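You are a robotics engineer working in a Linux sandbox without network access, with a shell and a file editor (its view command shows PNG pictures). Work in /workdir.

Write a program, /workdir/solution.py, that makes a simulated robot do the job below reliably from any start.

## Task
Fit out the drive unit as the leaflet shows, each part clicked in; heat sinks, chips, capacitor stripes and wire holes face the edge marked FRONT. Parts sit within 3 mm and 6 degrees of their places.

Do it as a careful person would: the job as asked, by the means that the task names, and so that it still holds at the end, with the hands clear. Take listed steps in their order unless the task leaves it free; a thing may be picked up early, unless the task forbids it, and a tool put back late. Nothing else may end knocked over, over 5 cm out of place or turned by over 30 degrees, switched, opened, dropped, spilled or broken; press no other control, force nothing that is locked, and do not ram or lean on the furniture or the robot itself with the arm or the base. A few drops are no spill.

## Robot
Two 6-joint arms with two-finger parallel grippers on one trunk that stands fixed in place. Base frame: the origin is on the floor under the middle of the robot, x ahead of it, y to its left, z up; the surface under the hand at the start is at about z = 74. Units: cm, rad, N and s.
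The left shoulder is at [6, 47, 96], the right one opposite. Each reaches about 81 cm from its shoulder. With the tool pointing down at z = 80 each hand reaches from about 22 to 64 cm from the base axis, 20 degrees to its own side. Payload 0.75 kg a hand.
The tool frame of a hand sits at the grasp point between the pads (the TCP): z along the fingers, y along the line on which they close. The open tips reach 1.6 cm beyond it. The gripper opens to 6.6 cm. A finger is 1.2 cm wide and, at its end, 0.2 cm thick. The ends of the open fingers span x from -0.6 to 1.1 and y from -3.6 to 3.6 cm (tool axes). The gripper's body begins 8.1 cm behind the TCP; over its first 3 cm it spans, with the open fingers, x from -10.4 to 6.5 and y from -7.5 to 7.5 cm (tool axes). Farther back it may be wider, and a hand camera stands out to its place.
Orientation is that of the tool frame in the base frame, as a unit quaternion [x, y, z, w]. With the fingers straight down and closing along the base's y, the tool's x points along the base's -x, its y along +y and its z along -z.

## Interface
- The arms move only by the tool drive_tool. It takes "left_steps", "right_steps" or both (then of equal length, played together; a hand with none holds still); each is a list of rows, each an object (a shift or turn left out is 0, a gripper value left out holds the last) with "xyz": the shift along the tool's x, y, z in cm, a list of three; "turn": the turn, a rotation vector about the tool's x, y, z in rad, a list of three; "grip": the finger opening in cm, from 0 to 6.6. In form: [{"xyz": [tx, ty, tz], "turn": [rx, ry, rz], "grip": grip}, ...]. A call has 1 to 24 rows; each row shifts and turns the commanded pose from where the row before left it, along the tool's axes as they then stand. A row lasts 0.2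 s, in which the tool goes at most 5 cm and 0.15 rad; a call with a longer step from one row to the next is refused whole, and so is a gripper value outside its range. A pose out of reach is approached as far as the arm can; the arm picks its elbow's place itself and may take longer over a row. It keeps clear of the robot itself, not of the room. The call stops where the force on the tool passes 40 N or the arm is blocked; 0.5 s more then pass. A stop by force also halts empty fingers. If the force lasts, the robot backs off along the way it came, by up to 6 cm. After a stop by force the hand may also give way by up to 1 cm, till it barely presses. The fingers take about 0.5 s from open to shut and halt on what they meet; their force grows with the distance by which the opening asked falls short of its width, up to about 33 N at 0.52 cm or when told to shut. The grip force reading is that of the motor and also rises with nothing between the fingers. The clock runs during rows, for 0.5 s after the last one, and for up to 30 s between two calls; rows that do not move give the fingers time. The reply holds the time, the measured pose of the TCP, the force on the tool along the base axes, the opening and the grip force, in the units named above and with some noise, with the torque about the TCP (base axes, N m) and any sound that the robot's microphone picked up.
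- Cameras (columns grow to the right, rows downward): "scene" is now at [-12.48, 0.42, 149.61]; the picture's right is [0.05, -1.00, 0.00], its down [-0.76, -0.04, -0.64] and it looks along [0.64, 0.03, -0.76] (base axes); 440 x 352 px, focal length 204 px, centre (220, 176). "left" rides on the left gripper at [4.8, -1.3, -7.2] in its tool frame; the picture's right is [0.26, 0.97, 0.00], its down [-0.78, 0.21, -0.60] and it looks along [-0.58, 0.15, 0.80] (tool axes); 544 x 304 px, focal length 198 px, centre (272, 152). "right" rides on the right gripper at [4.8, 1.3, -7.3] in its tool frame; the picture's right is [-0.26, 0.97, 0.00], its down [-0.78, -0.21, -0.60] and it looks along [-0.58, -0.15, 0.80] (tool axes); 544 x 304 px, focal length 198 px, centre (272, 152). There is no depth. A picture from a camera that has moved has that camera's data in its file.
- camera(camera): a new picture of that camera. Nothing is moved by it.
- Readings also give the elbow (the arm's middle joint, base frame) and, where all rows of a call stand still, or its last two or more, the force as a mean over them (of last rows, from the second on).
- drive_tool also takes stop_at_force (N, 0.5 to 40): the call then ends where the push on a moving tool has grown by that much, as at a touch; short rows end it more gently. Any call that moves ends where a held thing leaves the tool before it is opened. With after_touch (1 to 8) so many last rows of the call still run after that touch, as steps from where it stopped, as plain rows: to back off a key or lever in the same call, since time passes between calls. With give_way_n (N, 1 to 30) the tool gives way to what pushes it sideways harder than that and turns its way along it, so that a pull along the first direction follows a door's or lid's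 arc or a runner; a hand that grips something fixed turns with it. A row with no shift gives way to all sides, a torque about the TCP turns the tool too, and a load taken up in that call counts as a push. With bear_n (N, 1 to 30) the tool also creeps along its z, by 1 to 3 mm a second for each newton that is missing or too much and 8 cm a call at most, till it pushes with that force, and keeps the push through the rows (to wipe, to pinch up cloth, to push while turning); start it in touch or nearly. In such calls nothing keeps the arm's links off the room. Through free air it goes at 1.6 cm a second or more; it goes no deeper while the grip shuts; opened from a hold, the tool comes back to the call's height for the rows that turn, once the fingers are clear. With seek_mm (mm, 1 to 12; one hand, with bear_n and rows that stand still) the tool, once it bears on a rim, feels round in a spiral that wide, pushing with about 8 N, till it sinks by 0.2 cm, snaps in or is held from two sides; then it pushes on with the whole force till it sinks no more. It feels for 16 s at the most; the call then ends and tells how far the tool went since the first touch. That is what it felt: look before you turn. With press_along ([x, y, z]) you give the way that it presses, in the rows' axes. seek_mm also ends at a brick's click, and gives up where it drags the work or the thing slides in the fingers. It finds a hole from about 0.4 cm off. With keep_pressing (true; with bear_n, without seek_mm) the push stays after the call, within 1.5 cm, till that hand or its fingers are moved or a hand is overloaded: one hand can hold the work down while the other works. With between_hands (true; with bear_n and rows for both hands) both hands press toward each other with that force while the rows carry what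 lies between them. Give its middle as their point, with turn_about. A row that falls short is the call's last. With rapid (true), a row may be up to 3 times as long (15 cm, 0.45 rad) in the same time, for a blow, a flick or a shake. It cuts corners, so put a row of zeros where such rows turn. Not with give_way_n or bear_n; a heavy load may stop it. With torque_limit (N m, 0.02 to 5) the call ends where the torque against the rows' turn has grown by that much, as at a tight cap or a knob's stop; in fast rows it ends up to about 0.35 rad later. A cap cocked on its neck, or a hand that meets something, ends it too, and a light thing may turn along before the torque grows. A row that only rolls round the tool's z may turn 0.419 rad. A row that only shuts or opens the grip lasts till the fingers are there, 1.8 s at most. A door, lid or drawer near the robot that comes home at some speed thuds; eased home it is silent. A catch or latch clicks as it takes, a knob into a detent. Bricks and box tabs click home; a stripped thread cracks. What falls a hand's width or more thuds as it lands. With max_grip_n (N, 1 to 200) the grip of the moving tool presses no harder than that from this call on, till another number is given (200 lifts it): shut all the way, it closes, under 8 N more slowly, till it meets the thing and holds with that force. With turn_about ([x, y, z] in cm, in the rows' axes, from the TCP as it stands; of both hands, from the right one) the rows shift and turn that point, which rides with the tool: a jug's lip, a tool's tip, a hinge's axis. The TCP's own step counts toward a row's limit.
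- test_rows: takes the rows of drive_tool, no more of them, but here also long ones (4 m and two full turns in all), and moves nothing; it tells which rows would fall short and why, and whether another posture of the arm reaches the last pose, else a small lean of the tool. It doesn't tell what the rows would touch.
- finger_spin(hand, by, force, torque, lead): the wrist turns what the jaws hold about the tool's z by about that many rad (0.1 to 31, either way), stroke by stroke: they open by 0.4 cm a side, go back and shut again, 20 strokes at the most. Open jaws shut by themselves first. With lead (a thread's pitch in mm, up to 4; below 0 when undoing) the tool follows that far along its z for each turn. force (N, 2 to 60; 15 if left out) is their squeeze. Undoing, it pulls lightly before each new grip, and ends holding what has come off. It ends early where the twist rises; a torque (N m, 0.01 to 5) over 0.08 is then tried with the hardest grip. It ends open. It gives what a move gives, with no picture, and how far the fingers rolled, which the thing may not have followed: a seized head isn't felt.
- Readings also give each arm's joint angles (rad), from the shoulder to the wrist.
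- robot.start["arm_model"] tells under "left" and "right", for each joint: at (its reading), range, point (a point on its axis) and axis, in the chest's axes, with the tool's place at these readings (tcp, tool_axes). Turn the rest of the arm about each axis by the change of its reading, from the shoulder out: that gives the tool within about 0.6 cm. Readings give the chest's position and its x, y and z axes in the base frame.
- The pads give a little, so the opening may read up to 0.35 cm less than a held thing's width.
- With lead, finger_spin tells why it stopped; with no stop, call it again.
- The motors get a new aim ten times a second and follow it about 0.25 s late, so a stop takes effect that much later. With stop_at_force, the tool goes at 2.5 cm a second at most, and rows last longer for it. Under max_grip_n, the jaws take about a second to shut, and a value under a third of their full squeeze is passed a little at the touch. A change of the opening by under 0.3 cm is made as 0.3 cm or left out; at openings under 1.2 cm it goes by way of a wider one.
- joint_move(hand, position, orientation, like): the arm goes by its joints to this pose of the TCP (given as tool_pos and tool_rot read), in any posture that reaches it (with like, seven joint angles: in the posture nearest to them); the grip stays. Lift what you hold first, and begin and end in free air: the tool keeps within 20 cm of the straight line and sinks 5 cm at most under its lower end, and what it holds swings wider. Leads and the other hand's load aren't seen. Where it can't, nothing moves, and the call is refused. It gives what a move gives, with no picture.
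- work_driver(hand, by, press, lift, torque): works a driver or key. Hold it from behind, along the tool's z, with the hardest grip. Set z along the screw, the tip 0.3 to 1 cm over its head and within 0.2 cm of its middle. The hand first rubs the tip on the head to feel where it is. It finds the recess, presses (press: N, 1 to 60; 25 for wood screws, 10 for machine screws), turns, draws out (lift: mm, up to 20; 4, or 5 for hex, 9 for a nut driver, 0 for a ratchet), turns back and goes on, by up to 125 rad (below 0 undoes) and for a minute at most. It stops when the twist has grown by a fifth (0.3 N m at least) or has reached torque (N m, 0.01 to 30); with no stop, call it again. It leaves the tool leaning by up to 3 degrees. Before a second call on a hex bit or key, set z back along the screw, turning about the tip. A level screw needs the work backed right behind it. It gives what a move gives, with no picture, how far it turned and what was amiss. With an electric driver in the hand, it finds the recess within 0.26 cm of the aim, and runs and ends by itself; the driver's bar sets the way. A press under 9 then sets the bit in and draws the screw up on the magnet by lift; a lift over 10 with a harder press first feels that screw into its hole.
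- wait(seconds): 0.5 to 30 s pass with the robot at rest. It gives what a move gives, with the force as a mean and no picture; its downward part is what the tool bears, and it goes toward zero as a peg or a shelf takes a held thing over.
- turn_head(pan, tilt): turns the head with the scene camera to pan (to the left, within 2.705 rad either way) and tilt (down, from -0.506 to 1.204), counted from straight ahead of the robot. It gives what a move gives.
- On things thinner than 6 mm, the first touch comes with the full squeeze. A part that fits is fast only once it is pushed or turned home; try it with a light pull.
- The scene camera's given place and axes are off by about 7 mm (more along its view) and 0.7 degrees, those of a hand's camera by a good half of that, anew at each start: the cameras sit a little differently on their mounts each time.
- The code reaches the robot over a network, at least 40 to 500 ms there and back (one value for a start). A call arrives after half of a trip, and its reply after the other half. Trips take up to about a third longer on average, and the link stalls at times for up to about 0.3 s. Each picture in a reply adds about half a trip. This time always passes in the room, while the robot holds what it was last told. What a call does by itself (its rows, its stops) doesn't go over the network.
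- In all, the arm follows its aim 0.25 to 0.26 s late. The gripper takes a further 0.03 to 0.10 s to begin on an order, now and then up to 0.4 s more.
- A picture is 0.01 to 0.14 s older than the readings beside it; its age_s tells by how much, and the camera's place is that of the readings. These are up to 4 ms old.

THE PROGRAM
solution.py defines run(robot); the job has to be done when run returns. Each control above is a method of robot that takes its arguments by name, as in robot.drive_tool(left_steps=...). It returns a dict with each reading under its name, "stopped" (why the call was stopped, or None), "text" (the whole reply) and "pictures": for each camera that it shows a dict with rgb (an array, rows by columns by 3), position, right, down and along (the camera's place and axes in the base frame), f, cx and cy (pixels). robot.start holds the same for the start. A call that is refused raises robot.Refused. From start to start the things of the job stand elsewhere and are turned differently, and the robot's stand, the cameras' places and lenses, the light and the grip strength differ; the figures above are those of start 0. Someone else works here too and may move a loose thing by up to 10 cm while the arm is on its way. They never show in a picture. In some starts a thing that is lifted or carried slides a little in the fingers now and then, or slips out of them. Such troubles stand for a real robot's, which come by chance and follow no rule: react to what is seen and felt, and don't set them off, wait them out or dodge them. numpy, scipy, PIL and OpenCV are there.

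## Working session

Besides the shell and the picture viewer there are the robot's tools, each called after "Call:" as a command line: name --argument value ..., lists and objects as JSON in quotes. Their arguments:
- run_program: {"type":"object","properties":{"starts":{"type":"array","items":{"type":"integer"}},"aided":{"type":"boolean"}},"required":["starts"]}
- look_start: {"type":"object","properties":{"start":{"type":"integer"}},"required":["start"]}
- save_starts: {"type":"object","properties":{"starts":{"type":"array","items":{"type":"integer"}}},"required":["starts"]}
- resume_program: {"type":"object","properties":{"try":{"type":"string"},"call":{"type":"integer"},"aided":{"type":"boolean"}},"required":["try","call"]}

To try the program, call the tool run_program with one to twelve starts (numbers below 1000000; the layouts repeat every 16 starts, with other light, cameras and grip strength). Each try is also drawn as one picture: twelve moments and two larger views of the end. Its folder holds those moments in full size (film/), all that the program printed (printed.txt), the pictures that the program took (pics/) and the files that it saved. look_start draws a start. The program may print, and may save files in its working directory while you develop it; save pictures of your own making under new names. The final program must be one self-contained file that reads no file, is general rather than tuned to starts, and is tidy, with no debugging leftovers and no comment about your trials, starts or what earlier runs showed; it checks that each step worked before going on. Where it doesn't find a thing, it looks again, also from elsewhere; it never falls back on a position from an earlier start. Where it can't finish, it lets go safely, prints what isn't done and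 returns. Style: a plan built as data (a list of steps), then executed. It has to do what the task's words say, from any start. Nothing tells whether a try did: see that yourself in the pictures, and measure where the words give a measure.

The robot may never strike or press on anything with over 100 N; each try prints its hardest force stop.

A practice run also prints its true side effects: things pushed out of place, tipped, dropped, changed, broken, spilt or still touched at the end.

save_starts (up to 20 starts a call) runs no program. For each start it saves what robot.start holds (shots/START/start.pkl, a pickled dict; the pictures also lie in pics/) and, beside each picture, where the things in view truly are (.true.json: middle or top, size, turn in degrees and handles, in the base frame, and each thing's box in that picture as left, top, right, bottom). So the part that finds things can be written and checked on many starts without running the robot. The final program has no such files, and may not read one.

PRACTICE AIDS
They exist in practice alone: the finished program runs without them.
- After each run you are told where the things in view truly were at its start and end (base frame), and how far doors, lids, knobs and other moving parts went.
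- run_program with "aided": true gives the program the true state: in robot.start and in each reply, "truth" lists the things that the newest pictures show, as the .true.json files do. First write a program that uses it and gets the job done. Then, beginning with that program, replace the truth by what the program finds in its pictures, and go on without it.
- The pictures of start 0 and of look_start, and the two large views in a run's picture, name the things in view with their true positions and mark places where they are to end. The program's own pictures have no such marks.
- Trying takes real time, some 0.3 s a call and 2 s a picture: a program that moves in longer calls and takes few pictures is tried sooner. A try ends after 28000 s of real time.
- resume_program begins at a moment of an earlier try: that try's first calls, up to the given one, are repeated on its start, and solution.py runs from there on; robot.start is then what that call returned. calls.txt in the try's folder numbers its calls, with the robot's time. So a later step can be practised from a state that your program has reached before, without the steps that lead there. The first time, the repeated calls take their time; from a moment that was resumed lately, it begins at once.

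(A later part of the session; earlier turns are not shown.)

View /workdir/tmp/a.png

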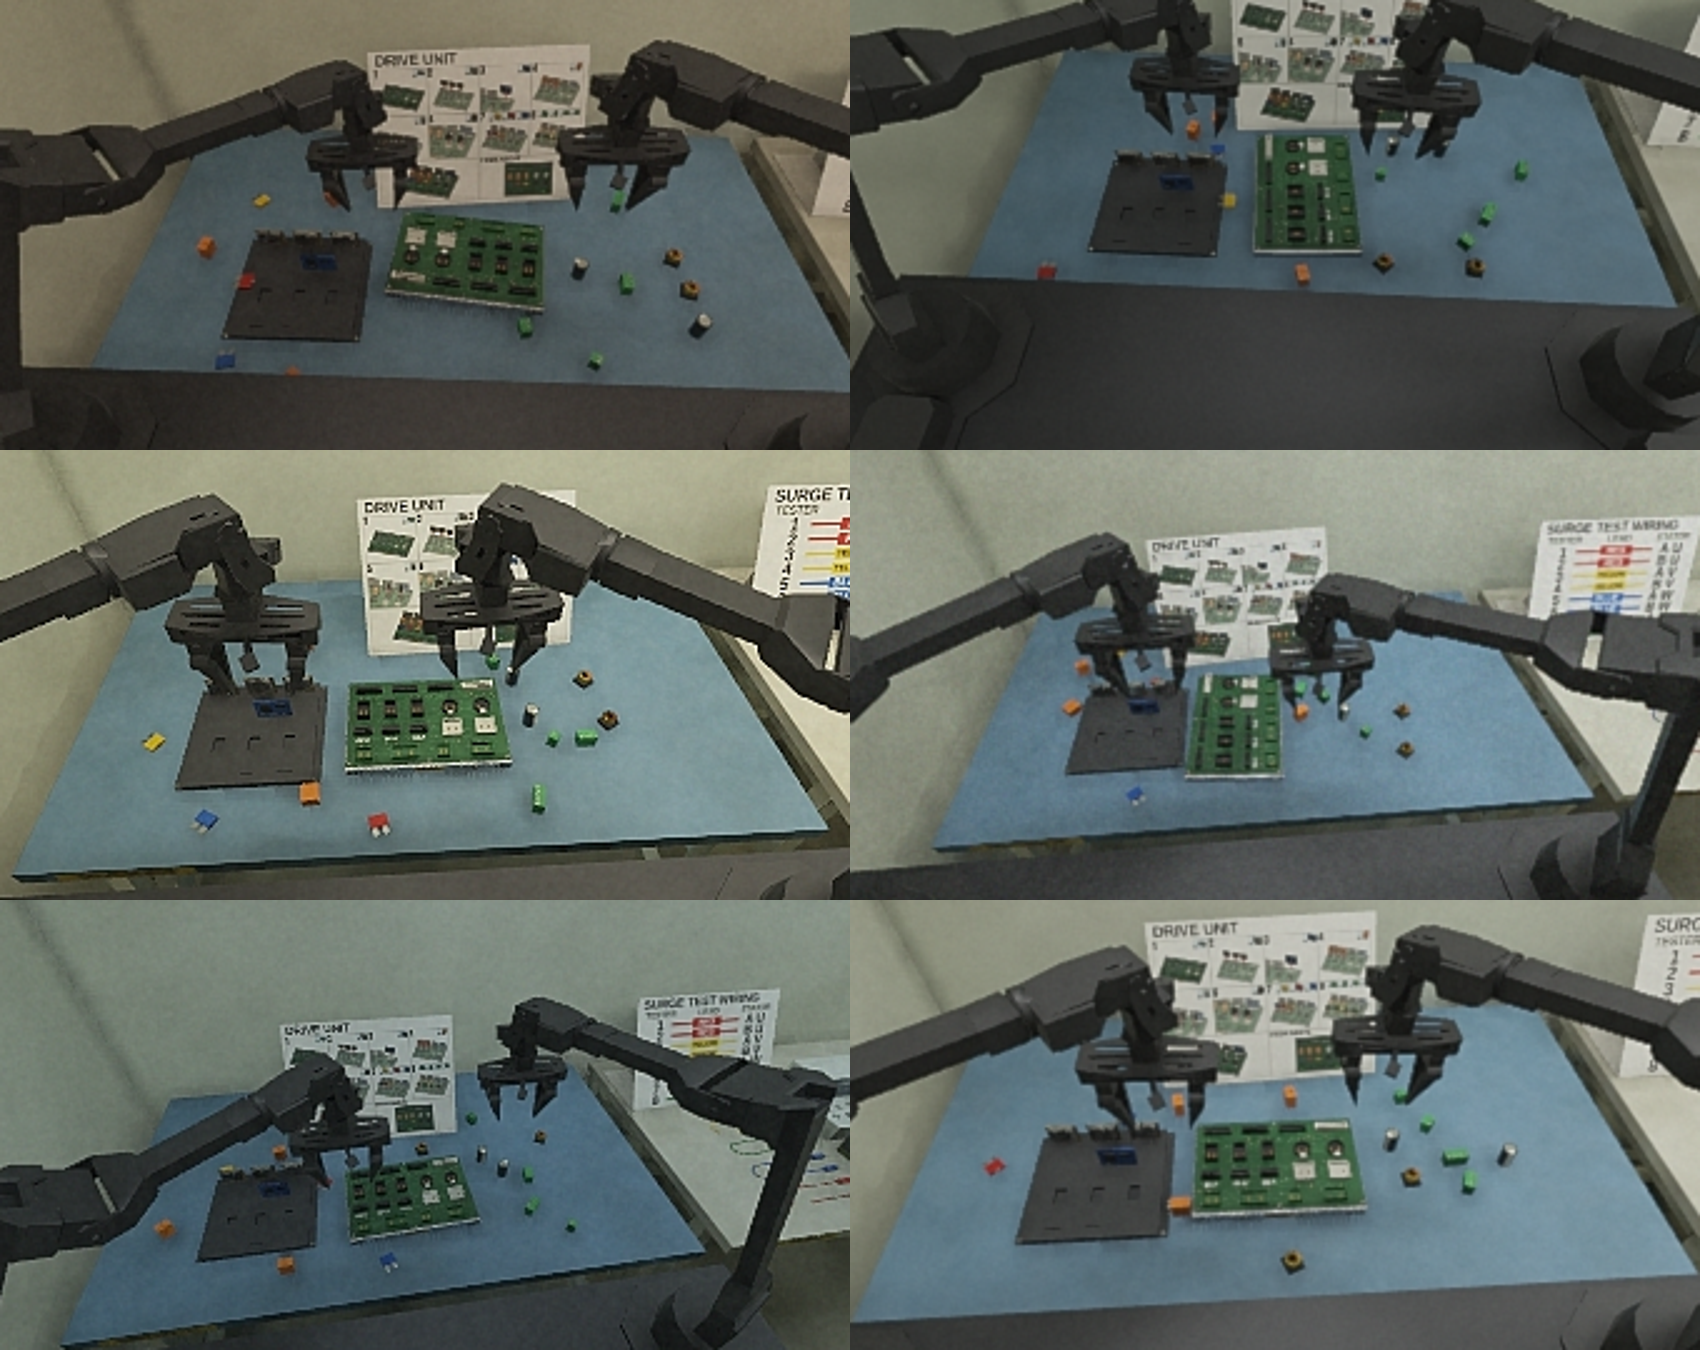

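View /workdir/tmp/b.png

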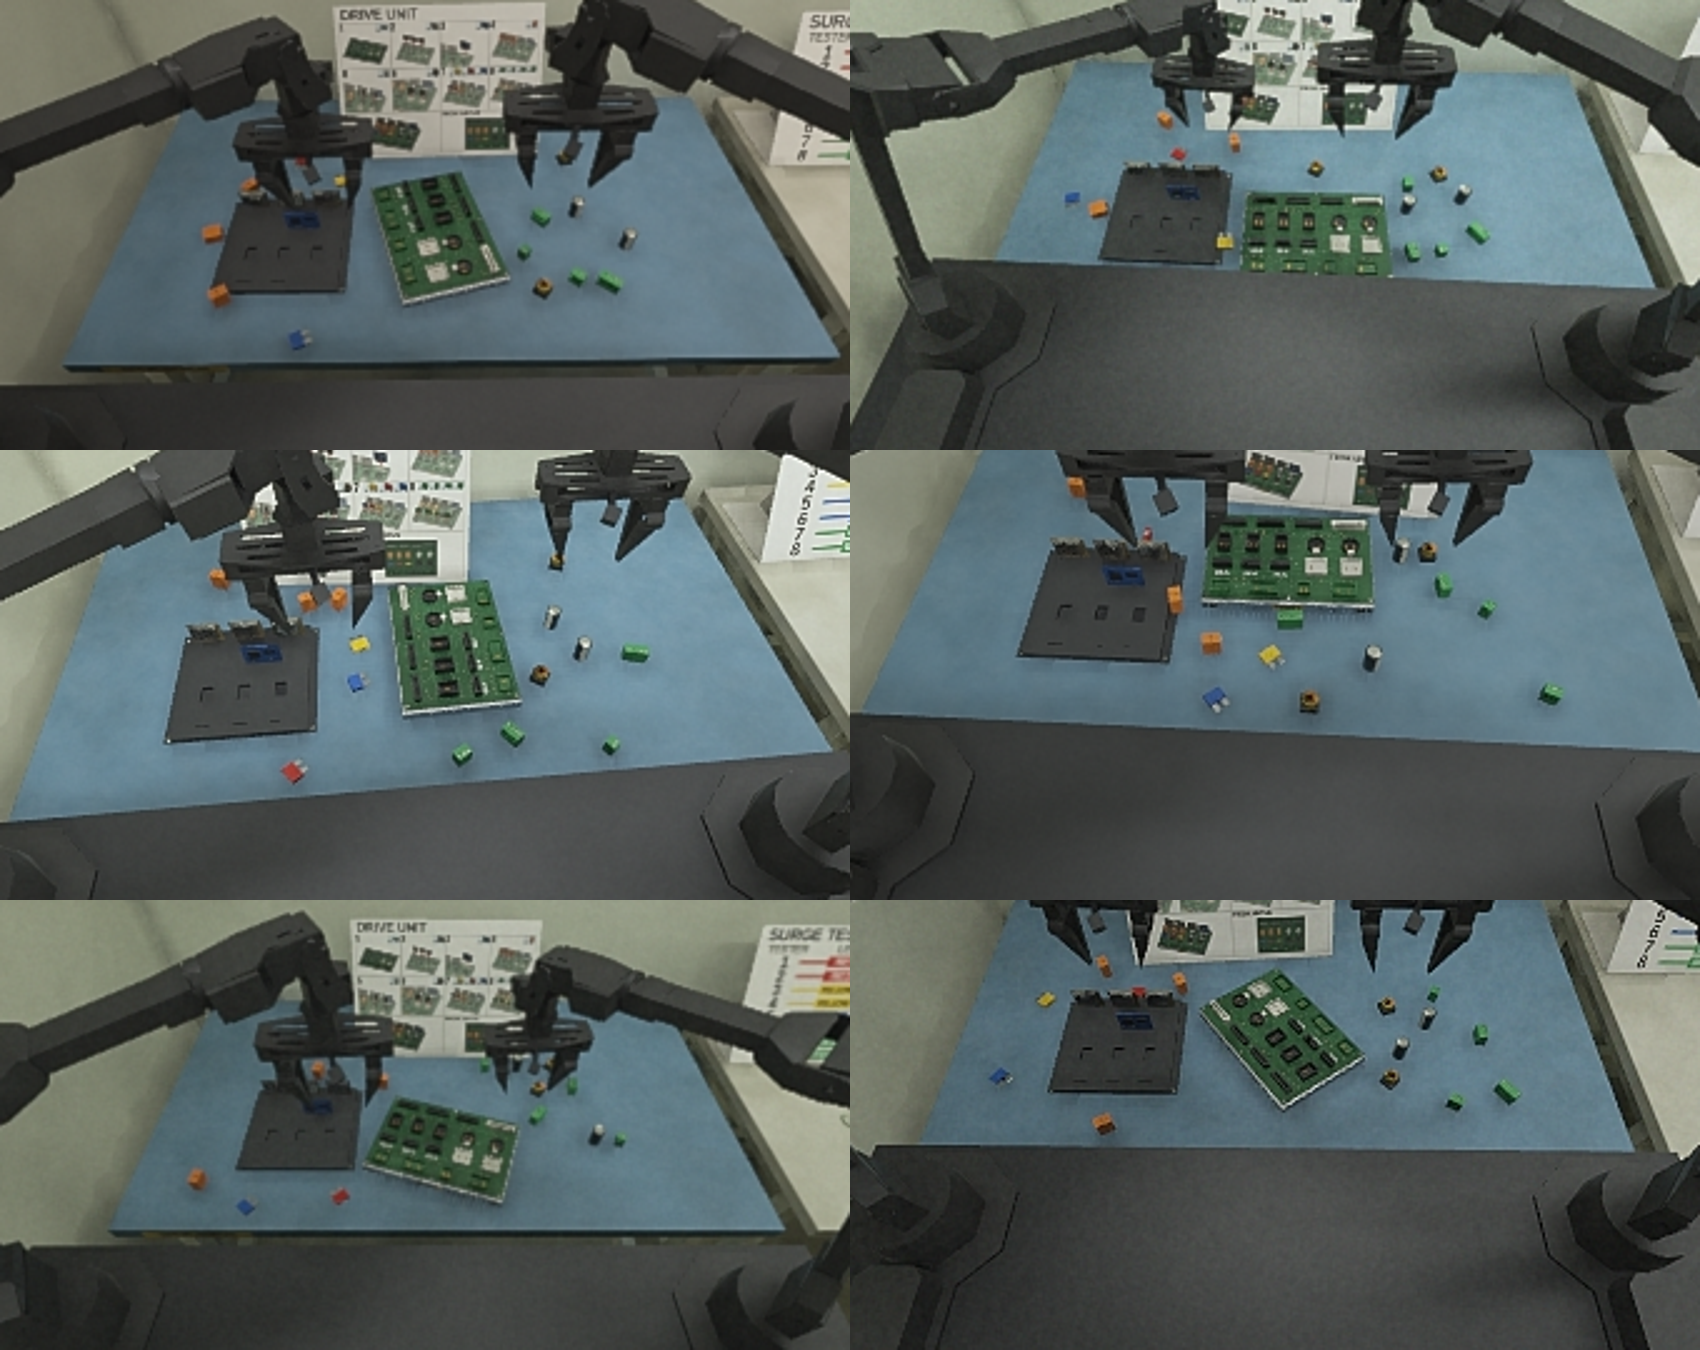

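View /workdir/tmp/c.png

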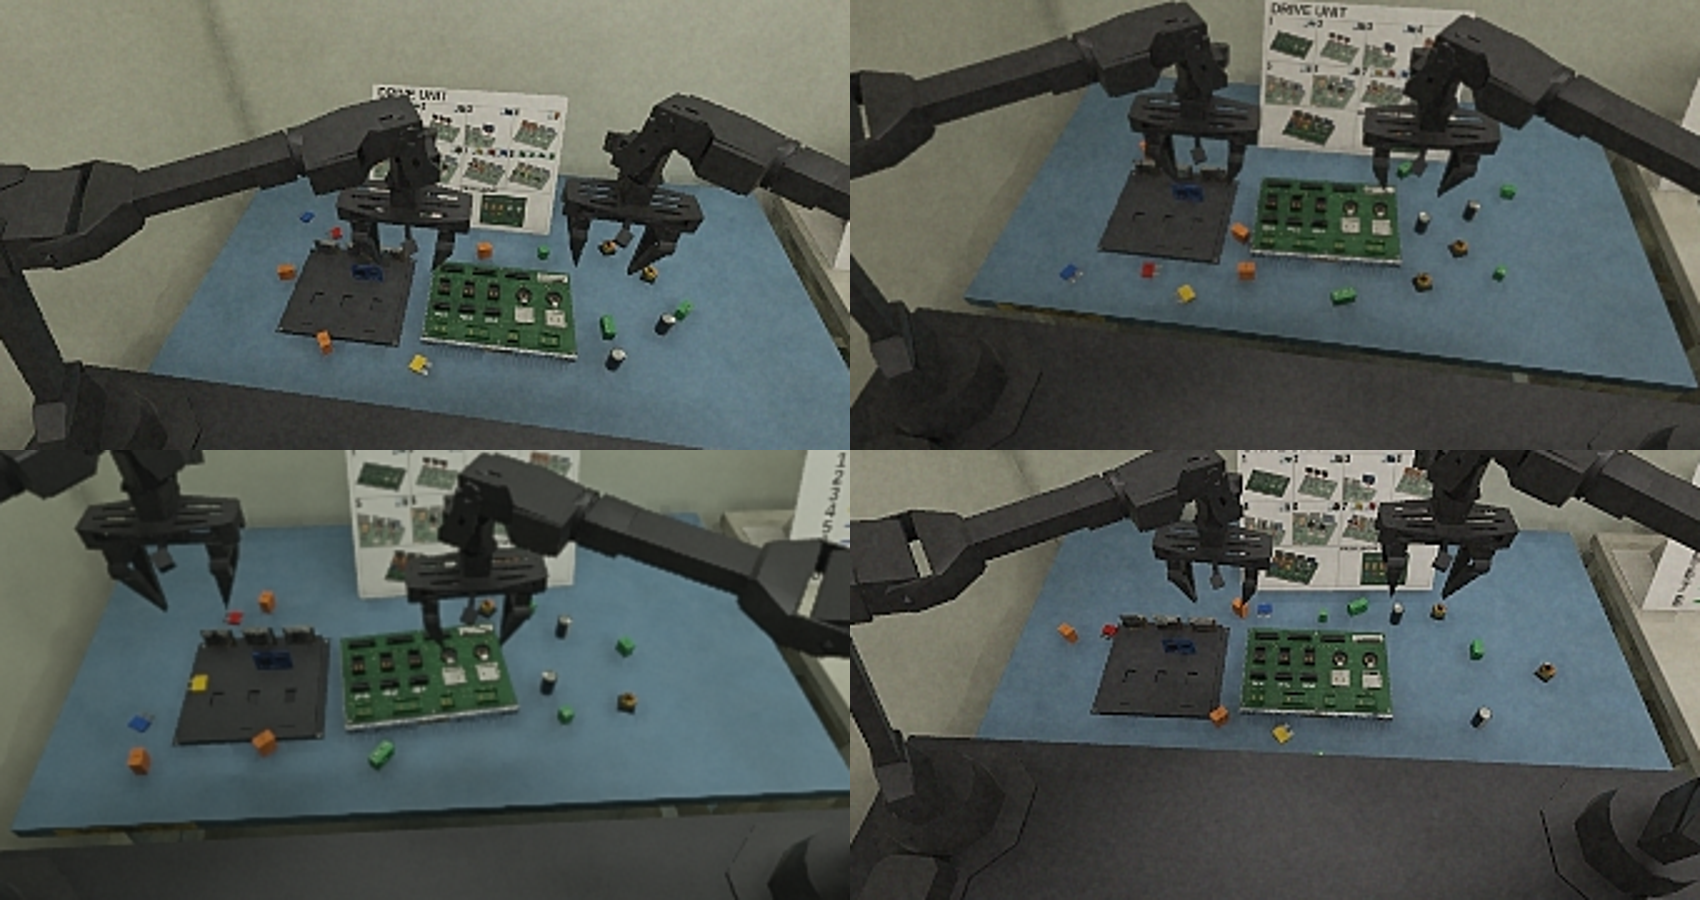

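```bash
cd /workdir; python3 -c "
import json,pickle
for i in range(16):
    T={}
    d=pickle.load(open(f'shots/{i}/start.pkl','rb'))
    for c in ['scene','left','right']:
        for t in json.load(open(f'shots/{i}/pics/000_{c}.true.json'))['things']:
            T[(t['name'],tuple(t['centre']))]=t
    print(i,d['chest position'],d['left_tool_pos'],d['right_tool_pos'],d['pictures']['scene']['position'],[ (p['f'],p['rgb'].shape) for p in d['pictures'].values()], d['arm_model']['left']['point'][1])
    for t in T.values():
        if t['tilt']>3 or t['foot_top_z'][0] not in (74.0,74.4) or t['name']=='drive unit': print('    ',{k:v for k,v in t.items() if k!='box'})
"
```

```text
0 [-0.01, -0.0, 96.02] [40.35, 10.78, 95.82] [35.65, -21.86, 101.71] [-12.48   0.42 149.61] [(204.0, (352, 440, 3)), (198.5, (304, 544, 3)), (198.5, (304, 544, 3))] [6.0, 47.0, 0.0]
     {'name': 'drive unit', 'centre': [45.5, -5.2, 76.0], 'size': [28.0, 19.4, 3.9], 'yaw': 83.0, 'tilt': 0, 'foot_top_z': [74.0, 77.9]}
     {'name': 'blue fuse', 'centre': [24.3, 34.8, 74.4], 'size': [2.9, 0.9, 3.3], 'yaw': -80.0, 'tilt': 90, 'foot_top_z': [74.0, 74.9]}
     {'name': 'red fuse', 'centre': [38.7, 35.4, 75.7], 'size': [2.9, 0.9, 3.3], 'yaw': 0.0, 'tilt': 90, 'foot_top_z': [75.3, 76.2]}
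1 [-0.0, 0.0, 96.0] [38.91, 15.3, 95.9] [32.34, -14.41, 100.8] [-13.4    0.28 148.49] [(189.6, (352, 440, 3)), (198.5, (304, 544, 3)), (198.5, (304, 544, 3))] [6.0, 47.0, 0.0]
     {'name': 'drive unit', 'centre': [43.0, -2.7, 76.0], 'size': [28.0, 19.4, 3.9], 'yaw': 3.0, 'tilt': 0, 'foot_top_z': [74.0, 77.9]}
     {'name': 'blue fuse', 'centre': [53.2, 15.5, 74.4], 'size': [2.9, 0.9, 3.3], 'yaw': 99.0, 'tilt': 90, 'foot_top_z': [74.0, 74.9]}
     {'name': 'red fuse', 'centre': [24.0, 42.8, 74.4], 'size': [2.9, 0.9, 3.3], 'yaw': -87.0, 'tilt': 90, 'foot_top_z': [74.0, 74.9]}
     {'name': 'yellow fuse', 'centre': [40.5, 12.5, 74.5], 'size': [2.9, 0.9, 3.3], 'yaw': 2.0, 'tilt': 91, 'foot_top_z': [74.0, 75.0]}
2 [0.0, -0.02, 96.02] [31.97, 15.27, 105.01] [33.54, -11.34, 105.03] [-12.21  -0.52 149.99] [(212.8, (352, 440, 3)), (198.5, (304, 544, 3)), (198.5, (304, 544, 3))] [6.0, 47.0, 0.0]
     {'name': 'drive unit', 'centre': [49.0, -5.0, 76.0], 'size': [28.0, 19.4, 3.9], 'yaw': -90.0, 'tilt': 0, 'foot_top_z': [74.0, 77.9]}
     {'name': 'relay', 'centre': [35.8, 14.5, 74.9], 'size': [1.8, 2.8, 3.6], 'yaw': -175.0, 'tilt': 90, 'foot_top_z': [74.0, 75.8]}
     {'name': 'blue fuse', 'centre': [31.8, 30.7, 74.4], 'size': [2.9, 0.9, 3.3], 'yaw': 59.0, 'tilt': 90, 'foot_top_z': [74.0, 74.9]}
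     {'name': 'red fuse', 'centre': [29.7, 3.4, 74.4], 'size': [2.9, 0.9, 3.3], 'yaw': 102.0, 'tilt': 90, 'foot_top_z': [74.0, 74.9]}
     {'name': 'yellow fuse', 'centre': [48.3, 43.0, 74.4], 'size': [2.9, 0.9, 3.3], 'yaw': -34.0, 'tilt': 90, 'foot_top_z': [74.0, 74.9]}
3 [0.0, -0.02, 96.02] [33.12, 12.59, 103.89] [33.31, -11.91, 98.03] [-12.24  -0.72 149.98] [(172.2, (352, 440, 3)), (198.5, (304, 544, 3)), (198.5, (304, 544, 3))] [6.0, 47.0, 0.0]
     {'name': 'drive unit', 'centre': [48.0, 2.0, 76.0], 'size': [28.0, 19.4, 3.9], 'yaw': -4.0, 'tilt': 0, 'foot_top_z': [74.0, 77.9]}
     {'name': 'relay', 'centre': [55.6, 38.8, 74.9], 'size': [1.8, 2.8, 3.6], 'yaw': 141.0, 'tilt': 90, 'foot_top_z': [74.0, 75.8]}
     {'name': 'blue fuse', 'centre': [32.0, 21.7, 74.4], 'size': [2.9, 0.9, 3.3], 'yaw': 124.0, 'tilt': 90, 'foot_top_z': [74.0, 74.9]}
     {'name': 'red fuse', 'centre': [62.4, 20.5, 74.4], 'size': [2.9, 0.9, 3.3], 'yaw': -142.0, 'tilt': 90, 'foot_top_z': [74.0, 74.9]}
     {'name': 'yellow fuse', 'centre': [74.9, 31.4, 74.4], 'size': [2.9, 0.9, 3.3], 'yaw': -31.0, 'tilt': 90, 'foot_top_z': [74.0, 74.9]}
4 [0.0, 0.0, 95.99] [35.23, 3.44, 98.29] [45.08, -28.36, 100.06] [-12.04  -1.34 150.43] [(167.1, (352, 440, 3)), (198.5, (304, 544, 3)), (198.5, (304, 544, 3))] [6.0, 47.0, 0.0]
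     {'name': 'drive unit', 'centre': [47.6, -7.6, 76.0], 'size': [28.0, 19.4, 3.9], 'yaw': -87.0, 'tilt': 0, 'foot_top_z': [74.0, 77.9]}
     {'name': 'blue fuse', 'centre': [32.2, -1.6, 74.4], 'size': [2.9, 0.9, 3.3], 'yaw': 109.0, 'tilt': 90, 'foot_top_z': [74.0, 74.9]}
     {'name': 'red fuse', 'centre': [54.7, 11.7, 74.7], 'size': [2.9, 0.9, 3.3], 'yaw': 65.0, 'tilt': 90, 'foot_top_z': [74.0, 75.3]}
5 [0.03, -0.01, 95.99] [33.77, 10.74, 101.13] [37.78, -17.96, 99.39] [-12.49  -0.54 149.59] [(221.7, (352, 440, 3)), (198.5, (304, 544, 3)), (198.5, (304, 544, 3))] [6.0, 47.0, 0.0]
     {'name': 'drive unit', 'centre': [45.3, -4.8, 76.0], 'size': [28.0, 19.4, 3.9], 'yaw': -90.0, 'tilt': 0, 'foot_top_z': [74.0, 77.9]}
     {'name': 'relay', 'centre': [37.8, 11.4, 75.4], 'size': [1.8, 2.8, 3.6], 'yaw': 1.0, 'tilt': 90, 'foot_top_z': [74.0, 76.8]}
     {'name': 'blue fuse', 'centre': [58.8, 22.5, 74.4], 'size': [2.9, 0.9, 3.3], 'yaw': -7.0, 'tilt': 90, 'foot_top_z': [74.0, 74.9]}
     {'name': 'red fuse', 'centre': [49.1, 44.2, 74.4], 'size': [2.9, 0.9, 3.3], 'yaw': -48.0, 'tilt': 90, 'foot_top_z': [74.0, 74.9]}
     {'name': 'yellow fuse', 'centre': [66.4, 26.5, 74.4], 'size': [2.9, 0.9, 3.3], 'yaw': -20.0, 'tilt': 90, 'foot_top_z': [74.0, 74.9]}
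6 [-0.01, -0.0, 95.99] [33.11, 12.68, 103.5] [31.27, -16.56, 108.28] [-12.5   -0.15 149.55] [(204.8, (352, 440, 3)), (198.5, (304, 544, 3)), (198.5, (304, 544, 3))] [6.0, 47.0, 0.0]
     {'name': 'drive unit', 'centre': [50.8, -2.8, 76.0], 'size': [28.0, 19.4, 3.9], 'yaw': -165.0, 'tilt': 0, 'foot_top_z': [74.0, 77.9]}
     {'name': 'relay', 'centre': [51.3, 38.9, 74.9], 'size': [1.8, 2.8, 3.6], 'yaw': -107.0, 'tilt': 90, 'foot_top_z': [74.0, 75.8]}
     {'name': 'blue fuse', 'centre': [29.0, 19.6, 74.4], 'size': [2.9, 0.9, 3.3], 'yaw': -156.0, 'tilt': 90, 'foot_top_z': [74.0, 74.9]}
     {'name': 'red fuse', 'centre': [71.4, 25.2, 74.4], 'size': [2.9, 0.9, 3.3], 'yaw': 84.0, 'tilt': 90, 'foot_top_z': [74.0, 74.9]}
     {'name': 'yellow fuse', 'centre': [66.3, 16.1, 74.4], 'size': [2.9, 0.9, 3.3], 'yaw': -75.0, 'tilt': 90, 'foot_top_z': [74.0, 74.9]}
7 [-0.0, 0.0, 96.0] [39.12, 14.6, 95.78] [27.6, -8.82, 106.82] [-13.66   0.37 148.23] [(175.4, (352, 440, 3)), (198.5, (304, 544, 3)), (198.5, (304, 544, 3))] [6.0, 47.0, 0.0]
     {'name': 'drive unit', 'centre': [29.7, -4.5, 76.0], 'size': [28.0, 19.4, 3.9], 'yaw': -89.0, 'tilt': 0, 'foot_top_z': [74.0, 77.9]}
     {'name': 'relay', 'centre': [34.2, 39.0, 74.9], 'size': [1.8, 2.8, 3.6], 'yaw': 112.0, 'tilt': 90, 'foot_top_z': [74.0, 75.8]}
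     {'name': 'blue fuse', 'centre': [36.4, 45.4, 74.4], 'size': [2.9, 0.9, 3.3], 'yaw': 102.0, 'tilt': 90, 'foot_top_z': [74.0, 74.9]}
     {'name': 'red fuse', 'centre': [50.0, 25.3, 74.4], 'size': [2.9, 0.9, 3.3], 'yaw': -114.0, 'tilt': 90, 'foot_top_z': [74.0, 74.9]}
     {'name': 'yellow fuse', 'centre': [28.2, 12.9, 74.8], 'size': [2.9, 0.9, 3.3], 'yaw': -83.0, 'tilt': 91, 'foot_top_z': [74.0, 75.6]}
8 [0.01, 0.02, 95.99] [27.93, 8.02, 106.07] [34.64, -23.49, 106.94] [-13.03  -0.68 148.92] [(219.3, (352, 440, 3)), (198.5, (304, 544, 3)), (198.5, (304, 544, 3))] [6.0, 47.0, 0.0]
     {'name': 'drive unit', 'centre': [48.4, -9.9, 76.0], 'size': [28.0, 19.4, 3.9], 'yaw': 2.0, 'tilt': 0, 'foot_top_z': [74.0, 77.9]}
     {'name': 'blue fuse', 'centre': [42.2, 6.2, 74.4], 'size': [2.9, 0.9, 3.3], 'yaw': -161.0, 'tilt': 90, 'foot_top_z': [74.0, 74.9]}
     {'name': 'red fuse', 'centre': [26.4, 16.0, 74.4], 'size': [2.9, 0.9, 3.3], 'yaw': -142.0, 'tilt': 90, 'foot_top_z': [74.0, 74.9]}
     {'name': 'yellow fuse', 'centre': [50.7, 6.0, 74.4], 'size': [2.9, 0.9, 3.3], 'yaw': -71.0, 'tilt': 90, 'foot_top_z': [74.0, 74.9]}
9 [-0.0, -0.01, 95.99] [26.37, 12.16, 108.54] [32.59, -13.93, 103.73] [-13.66   0.33 148.22] [(227.2, (352, 440, 3)), (198.5, (304, 544, 3)), (198.5, (304, 544, 3))] [6.0, 47.0, 0.0]
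     {'name': 'drive unit', 'centre': [54.0, 0.5, 76.0], 'size': [28.0, 19.4, 3.9], 'yaw': -89.0, 'tilt': 0, 'foot_top_z': [74.0, 77.9]}
     {'name': 'blue fuse', 'centre': [26.9, 10.2, 74.4], 'size': [2.9, 0.9, 3.3], 'yaw': 130.0, 'tilt': 90, 'foot_top_z': [74.0, 74.9]}
     {'name': 'yellow fuse', 'centre': [34.8, 2.4, 74.4], 'size': [2.9, 0.9, 3.3], 'yaw': 129.0, 'tilt': 90, 'foot_top_z': [74.0, 74.9]}
10 [0.0, 0.0, 95.98] [27.12, 10.3, 107.41] [38.15, -17.14, 98.79] [-12.75   0.   149.23] [(181.2, (352, 440, 3)), (198.5, (304, 544, 3)), (198.5, (304, 544, 3))] [6.0, 47.0, 0.0]
     {'name': 'drive unit', 'centre': [43.3, -4.8, 76.0], 'size': [28.0, 19.4, 3.9], 'yaw': -108.0, 'tilt': 0, 'foot_top_z': [74.0, 77.9]}
     {'name': 'blue fuse', 'centre': [30.1, 32.3, 74.4], 'size': [2.9, 0.9, 3.3], 'yaw': -130.0, 'tilt': 90, 'foot_top_z': [74.0, 74.9]}
     {'name': 'red fuse', 'centre': [32.3, 15.5, 74.4], 'size': [2.9, 0.9, 3.3], 'yaw': -52.0, 'tilt': 90, 'foot_top_z': [74.0, 74.9]}
     {'name': 'yellow fuse', 'centre': [65.4, 31.8, 74.4], 'size': [2.9, 0.9, 3.3], 'yaw': 157.0, 'tilt': 90, 'foot_top_z': [74.0, 74.9]}
11 [0.01, 0.01, 96.0] [36.19, 21.1, 103.23] [32.26, -14.58, 106.16] [-1.3980e+01  2.0000e-02  1.4792e+02] [(191.2, (352, 440, 3)), (198.5, (304, 544, 3)), (198.5, (304, 544, 3))] [6.0, 47.0, 0.0]
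     {'name': 'drive unit', 'centre': [46.2, -0.5, 76.0], 'size': [28.0, 19.4, 3.9], 'yaw': 37.0, 'tilt': 0, 'foot_top_z': [74.0, 77.9]}
     {'name': 'blue fuse', 'centre': [36.1, 50.9, 74.4], 'size': [2.9, 0.9, 3.3], 'yaw': 146.0, 'tilt': 90, 'foot_top_z': [74.0, 74.9]}
     {'name': 'red fuse', 'centre': [56.8, 28.6, 74.4], 'size': [2.9, 0.9, 3.3], 'yaw': 90.0, 'tilt': 90, 'foot_top_z': [74.0, 74.9]}
     {'name': 'yellow fuse', 'centre': [55.4, 47.3, 74.4], 'size': [2.9, 0.9, 3.3], 'yaw': -32.0, 'tilt': 90, 'foot_top_z': [74.0, 74.9]}
12 [0.03, -0.0, 95.99] [27.21, 10.05, 106.04] [31.67, -15.99, 104.87] [-12.23   1.29 150.08] [(186.2, (352, 440, 3)), (198.5, (304, 544, 3)), (198.5, (304, 544, 3))] [6.0, 47.0, 0.0]
     {'name': 'drive unit', 'centre': [44.1, -5.0, 76.0], 'size': [28.0, 19.4, 3.9], 'yaw': -90.0, 'tilt': 0, 'foot_top_z': [74.0, 77.9]}
     {'name': 'relay', 'centre': [46.8, 39.1, 75.4], 'size': [1.8, 2.8, 3.6], 'yaw': -159.0, 'tilt': 90, 'foot_top_z': [74.0, 76.8]}
     {'name': 'red fuse', 'centre': [60.1, 33.0, 74.4], 'size': [2.9, 0.9, 3.3], 'yaw': 24.0, 'tilt': 90, 'foot_top_z': [74.0, 74.9]}
     {'name': 'yellow fuse', 'centre': [29.8, 8.4, 74.4], 'size': [2.9, 0.9, 3.3], 'yaw': 159.0, 'tilt': 90, 'foot_top_z': [74.0, 74.9]}
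13 [0.01, 0.01, 96.01] [31.4, 16.45, 104.44] [33.44, -11.48, 104.36] [-12.59   1.04 148.87] [(199.9, (352, 440, 3)), (198.5, (304, 544, 3)), (198.5, (304, 544, 3))] [6.0, 47.0, 0.0]
     {'name': 'drive unit', 'centre': [50.9, -1.0, 76.0], 'size': [28.0, 19.4, 3.9], 'yaw': -88.0, 'tilt': 0, 'foot_top_z': [74.0, 77.9]}
     {'name': 'relay', 'centre': [45.0, 15.4, 75.4], 'size': [1.8, 2.8, 3.6], 'yaw': 149.0, 'tilt': 90, 'foot_top_z': [74.0, 76.8]}
     {'name': 'blue fuse', 'centre': [32.2, 44.3, 74.4], 'size': [2.9, 0.9, 3.3], 'yaw': 154.0, 'tilt': 90, 'foot_top_z': [74.0, 74.9]}
     {'name': 'red fuse', 'centre': [34.9, 30.0, 74.4], 'size': [2.9, 0.9, 3.3], 'yaw': -175.0, 'tilt': 90, 'foot_top_z': [74.0, 74.9]}
     {'name': 'yellow fuse', 'centre': [30.5, 22.9, 74.4], 'size': [2.9, 0.9, 3.3], 'yaw': 41.0, 'tilt': 90, 'foot_top_z': [74.0, 74.9]}
14 [0.0, -0.0, 96.01] [35.37, 22.33, 107.47] [34.3, -8.59, 100.51] [-12.64  -0.37 149.38] [(226.5, (352, 440, 3)), (198.5, (304, 544, 3)), (198.5, (304, 544, 3))] [6.0, 47.0, 0.0]
     {'name': 'drive unit', 'centre': [49.7, -3.5, 76.0], 'size': [28.0, 19.4, 3.9], 'yaw': -85.0, 'tilt': 0, 'foot_top_z': [74.0, 77.9]}
     {'name': 'blue fuse', 'centre': [42.9, 42.6, 74.4], 'size': [2.9, 0.9, 3.3], 'yaw': -117.0, 'tilt': 90, 'foot_top_z': [74.0, 74.9]}
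     {'name': 'red fuse', 'centre': [66.1, 31.8, 74.4], 'size': [2.9, 0.9, 3.3], 'yaw': -6.0, 'tilt': 90, 'foot_top_z': [74.0, 74.9]}
     {'name': 'yellow fuse', 'centre': [49.1, 34.7, 75.7], 'size': [2.9, 0.9, 3.3], 'yaw': 4.0, 'tilt': 90, 'foot_top_z': [75.3, 76.2]}
15 [0.01, -0.01, 96.02] [33.81, 10.76, 100.6] [31.28, -16.75, 106.87] [-13.31   0.4  148.58] [(185.8, (352, 440, 3)), (198.5, (304, 544, 3)), (198.5, (304, 544, 3))] [6.0, 47.0, 0.0]
     {'name': 'drive unit', 'centre': [39.0, -5.0, 76.0], 'size': [28.0, 19.4, 3.9], 'yaw': -90.0, 'tilt': 0, 'foot_top_z': [74.0, 77.9]}
     {'name': 'blue fuse', 'centre': [55.0, 6.0, 74.4], 'size': [2.9, 0.9, 3.3], 'yaw': 94.0, 'tilt': 90, 'foot_top_z': [74.0, 74.9]}
     {'name': 'red fuse', 'centre': [47.2, 38.2, 74.7], 'size': [2.9, 0.9, 3.3], 'yaw': 71.0, 'tilt': 87, 'foot_top_z': [73.9, 75.4]}
     {'name': 'yellow fuse', 'centre': [25.7, 0.6, 74.4], 'size': [2.9, 0.9, 3.3], 'yaw': -142.0, 'tilt': 90, 'foot_top_z': [74.0, 74.9]}
```

```bash
cd /workdir; cat > tmp/base.py <<'E'
import numpy as np, time, pickle, cv2
from scipy.spatial.transform import Rotation as Rot
DOWN=np.diag([-1.,1,-1])
def Rz(a): return Rot.from_euler('z',a,degrees=True).as_matrix()
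def Ry(a): return Rot.from_euler('y',a,degrees=True).as_matrix()
def Rx(a): return Rot.from_euler('x',a,degrees=True).as_matrix()
class B:
    def __init__(s,robot):
        s.r=robot; s.last=robot.start; s.log=[]
        s.cmd={h:s.pose(h) for h in('left','right')}
    def pose(s,h): return np.array(s.last[h+'_tool_pos'],float),Rot.from_quat(s.last[h+'_tool_rot']).as_matrix()
    def rows(s,p0,R0,p,R,step=3.,ang=0.13,grip=None):
        rv=Rot.from_matrix(R0.T@R).as_rotvec()
        n=int(max(1,np.ceil(np.linalg.norm(p-p0)/step),np.ceil(np.linalg.norm(rv)/ang)))
        out=[];Rc=R0
        for i in range(n):
            d=dict(xyz=(Rc.T@(p-p0)/n).tolist(),turn=(rv/n).tolist())
            if grip is not None:d['grip']=grip
            out.append(d);Rc=Rc@Rot.from_rotvec(rv/n).as_matrix()
        return out
    def move(s,h,p,R,grip=None,frm='cmd',step=3.,**k):
        p=np.array(p,float)
        p0,R0=s.cmd[h] if frm=='cmd' else s.pose(h)
        rows=s.rows(p0,R0,p,R,step=step,grip=grip)
        for i in range(0,len(rows),24):
            t=time.time()
            s.last=s.r.drive_tool(**{h+'_steps':rows[i:i+24]},**k)
        s.cmd[h]=(p,R)
        q,Q=s.pose(h)
        print(h,'t',s.last['time'],'real %.1f'%(time.time()-t),'to',p.round(2),'err',(q-p).round(2),np.degrees(Rot.from_matrix(Q@R.T).as_rotvec()).round(2),'F',s.last[h+'_contact_force'],s.last['stopped'],list(s.last.get('pictures',{})))
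        return s.last
    def snap(s,c,tag=''):
        t=time.time()
        r=s.r.camera(camera=c)
        d={k:v for k,v in r.items() if k!='pictures'}
        d['pic']=dict(r['pictures'][c]); d['cam']=c; d['tag']=tag; d['last']={k:v for k,v in s.last.items() if k not in('pictures',)}
        s.log.append(d)
        print('snap',len(s.log)-1,c,tag,'real %.1f'%(time.time()-t))
        return r
    def save(s): pickle.dump(s.log,open('log.pkl','wb'))
E
cat tmp/base.py > solution.py; cat >> solution.py <<'E'
def run(robot):
    b=B(robot)
    print([a for a in dir(robot) if not a.startswith('_')])
    r=b.move('left',[30,30,100],DOWN)
    print({k:v for k,v in r.items() if k!='pictures'})
    R=Rz(12)@Ry(-40)@DOWN
    for y in (3,-8,-19):
        for x,z in ((58,103),(54,95),(51,88)):
            b.move('right',[x,y,z],R)
            r=b.snap('right','leaf')
    print({k:v for k,v in r.items() if k!='pictures'})
    R=Rz(15)@Ry(25)@DOWN
    for y in (-12,-5,2):
        for x in (42,49):
            b.move('right',[x,y,83],R)
            b.snap('right','board')
    b.move('right',[45,-5,92],R)
    b.snap('right','board')
    b.move('right',[30,-30,100],DOWN)
    b.snap('scene')
    b.save()
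E
```

```text
(no output)
```

Call:
run_program --starts '[0]' --aided true

```text
start 0: the program ran to its end; ended at 31 s after 35 calls; force stops 0; side effects: none; picture: runs/003_start0/film.png
truly, at the start (base frame, cm): drive unit middle [45.5, -5.2, 76.0], turned 83.0 degrees; power card middle [47.5, 32.0, 77.0], turned -90.0 degrees; power card middle [47.5, 25.0, 77.0], turned -90.0 degrees; power card middle [47.5, 18.0, 77.0], turned -90.0 degrees; control card middle [42.0, 22.0, 77.0], turned -90.0 degrees; relay middle [60.1, 22.6, 75.8], turned -44.0 degrees; relay middle [46.0, 44.2, 75.8], turned 81.0 degrees; capacitor middle [43.1, -25.4, 76.0], turned 152.0 degrees; capacitor middle [31.8, -43.5, 76.0], turned 93.0 degrees; choke middle [39.8, -44.5, 75.2], turned 73.0 degrees; choke middle [47.1, -43.6, 75.2], turned 61.0 degrees; blue fuse middle [24.3, 34.8, 74.4], turned -80.0 degrees; red fuse middle [38.7, 35.4, 75.7], turned 0.0 degrees; three-way terminal block middle [30.9, -14.5, 75.3], turned -171.0 degrees; five-way terminal block middle [61.1, -36.0, 75.3], turned 155.0 degrees; two-way terminal block middle [25.2, -25.3, 75.3], turned 149.0 degrees
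truly, at the end (base frame, cm): drive unit middle [45.5, -5.2, 76.0], turned 83.0 degrees; power card middle [47.5, 32.0, 77.0], turned -90.0 degrees; power card middle [47.5, 25.0, 77.0], turned -90.0 degrees; power card middle [47.5, 18.0, 77.0], turned -90.0 degrees; control card middle [42.0, 22.0, 77.0], turned -90.0 degrees; relay middle [60.1, 22.6, 75.8], turned -44.0 degrees; relay middle [46.0, 44.2, 75.8], turned 81.0 degrees; capacitor middle [43.1, -25.4, 76.0], turned 152.0 degrees; capacitor middle [31.8, -43.5, 76.0], turned 93.0 degrees; choke middle [39.8, -44.5, 75.2], turned 73.0 degrees; choke middle [47.1, -43.6, 75.2], turned 61.0 degrees; blue fuse middle [24.3, 34.8, 74.4], turned -80.0 degrees; red fuse middle [38.7, 35.4, 75.7], turned 0.0 degrees; three-way terminal block middle [30.9, -14.5, 75.3], turned -171.0 degrees; five-way terminal block middle [61.1, -36.0, 75.3], turned 155.0 degrees; two-way terminal block middle [25.2, -25.3, 75.3], turned 149.0 degrees
op_z': [74.0, 77.6]}, {'name': 'relay', 'centre': [46.0, 44.2, 75.8], 'size': [1.8, 2.8, 3.6], 'yaw': 81.0, 'tilt': 0, 'foot_top_z': [74.0, 77.6]}, {'name': 'capacitor', 'centre': [43.1, -25.4, 76.0], 'size': [2.5, 2.5, 4.0], 'yaw': 152.0, 'tilt': 0, 'foot_top_z': [74.0, 78.0]}, {'name': 'capacitor', 'centre': [31.8, -43.5, 76.0], 'size': [2.5, 2.5, 4.0], 'yaw': 93.0, 'tilt': 0, 'foot_top_z': [74.0, 78.0]}, {'name': 'choke', 'centre': [39.8, -44.5, 75.2], 'size': [2.8, 2.8, 2.4], 'yaw': 73.0, 'tilt': 0, 'foot_top_z': [74.0, 76.4]}, {'name': 'choke', 'centre': [47.1, -43.6, 75.2], 'size': [2.8, 2.8, 2.4], 'yaw': 61.0, 'tilt': 0, 'foot_top_z': [74.0, 76.4]}, {'name': 'blue fuse', 'centre': [24.3, 34.8, 74.4], 'size': [2.9, 0.9, 3.3], 'yaw': -80.0, 'tilt': 90, 'foot_top_z': [74.0,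 74.9]}, {'name': 'red fuse', 'centre': [38.7, 35.4, 75.7], 'size': [2.9, 0.9, 3.3], 'yaw': 0.0, 'tilt': 90, 'foot_top_z': [75.3, 76.2]}, {'name': 'three-way terminal block', 'centre': [30.9, -14.5, 75.3], 'size': [2.5, 1.8, 2.6], 'yaw': -171.0, 'tilt': 0, 'foot_top_z': [74.0, 76.6]}, {'name': 'five-way terminal block', 'centre': [61.1, -36.0, 75.3], 'size': [4.0, 1.8, 2.6], 'yaw': 155.0, 'tilt': 0, 'foot_top_z': [74.0, 76.6]}, {'name': 'two-way terminal block', 'centre': [25.2, -25.3, 75.3], 'size': [1.7, 1.8, 2.6], 'yaw': 149.0, 'tilt': 0, 'foot_top_z': [74.0, 76.6]}]}
right t 19.4 real 1.4 to [ 42. -12.  83.] err [-9.41 -5.97  3.47] [-0.9   9.3  -2.91] F [-7.3, -5.6, 1.1] None []
snap 9 right board real 0.9
right t 20.8 real 1.0 to [ 49. -12.  83.] err [-9.84 -6.1   2.2 ] [-0.72  9.8  -2.85] F [-10.4, -6.9, 0.6] None []
snap 10 right board real 0.6
right t 22.3 real 0.9 to [42. -5. 83.] err [-9.25 -6.15  2.24] [-1.87 10.64 -2.72] F [1.5, 1.8, -0.6] None []
snap 11 right board real 0.7
right t 23.6 real 0.9 to [49. -5. 83.] err [-9.4  -6.04  2.08] [-0.87  9.89 -2.94] F [-14.3, -11.2, 0.9] None []
snap 12 right board real 0.7
right t 25.1 real 0.9 to [42.  2. 83.] err [-8.55 -6.    3.17] [-1.05  9.54 -2.88] F [-10.5, -13.2, 0.6] None []
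snap 13 right board real 0.8
right t 26.0 real 0.8 to [49.  2. 83.] err [-14.29  -5.9    2.77] [-0.93  9.66 -2.8 ] F [-5.3, -5.0, 0.7] None []
snap 14 right board real 0.6
right t 27.7 real 1.5 to [45. -5. 92.] err [-13.03  -5.39   1.83] [-2.06 10.83 -2.92] F [9.6, 10.8, -0.2] None []
snap 15 right board real 0.6
right t 30.5 real 1.8 to [ 30. -30. 100.] err [-12.46  -4.5    6.26] [-0.46  9.87 -2.41] F [3.5, 4.9, 2.4] None []
snap 16 scene  real 0.9
```

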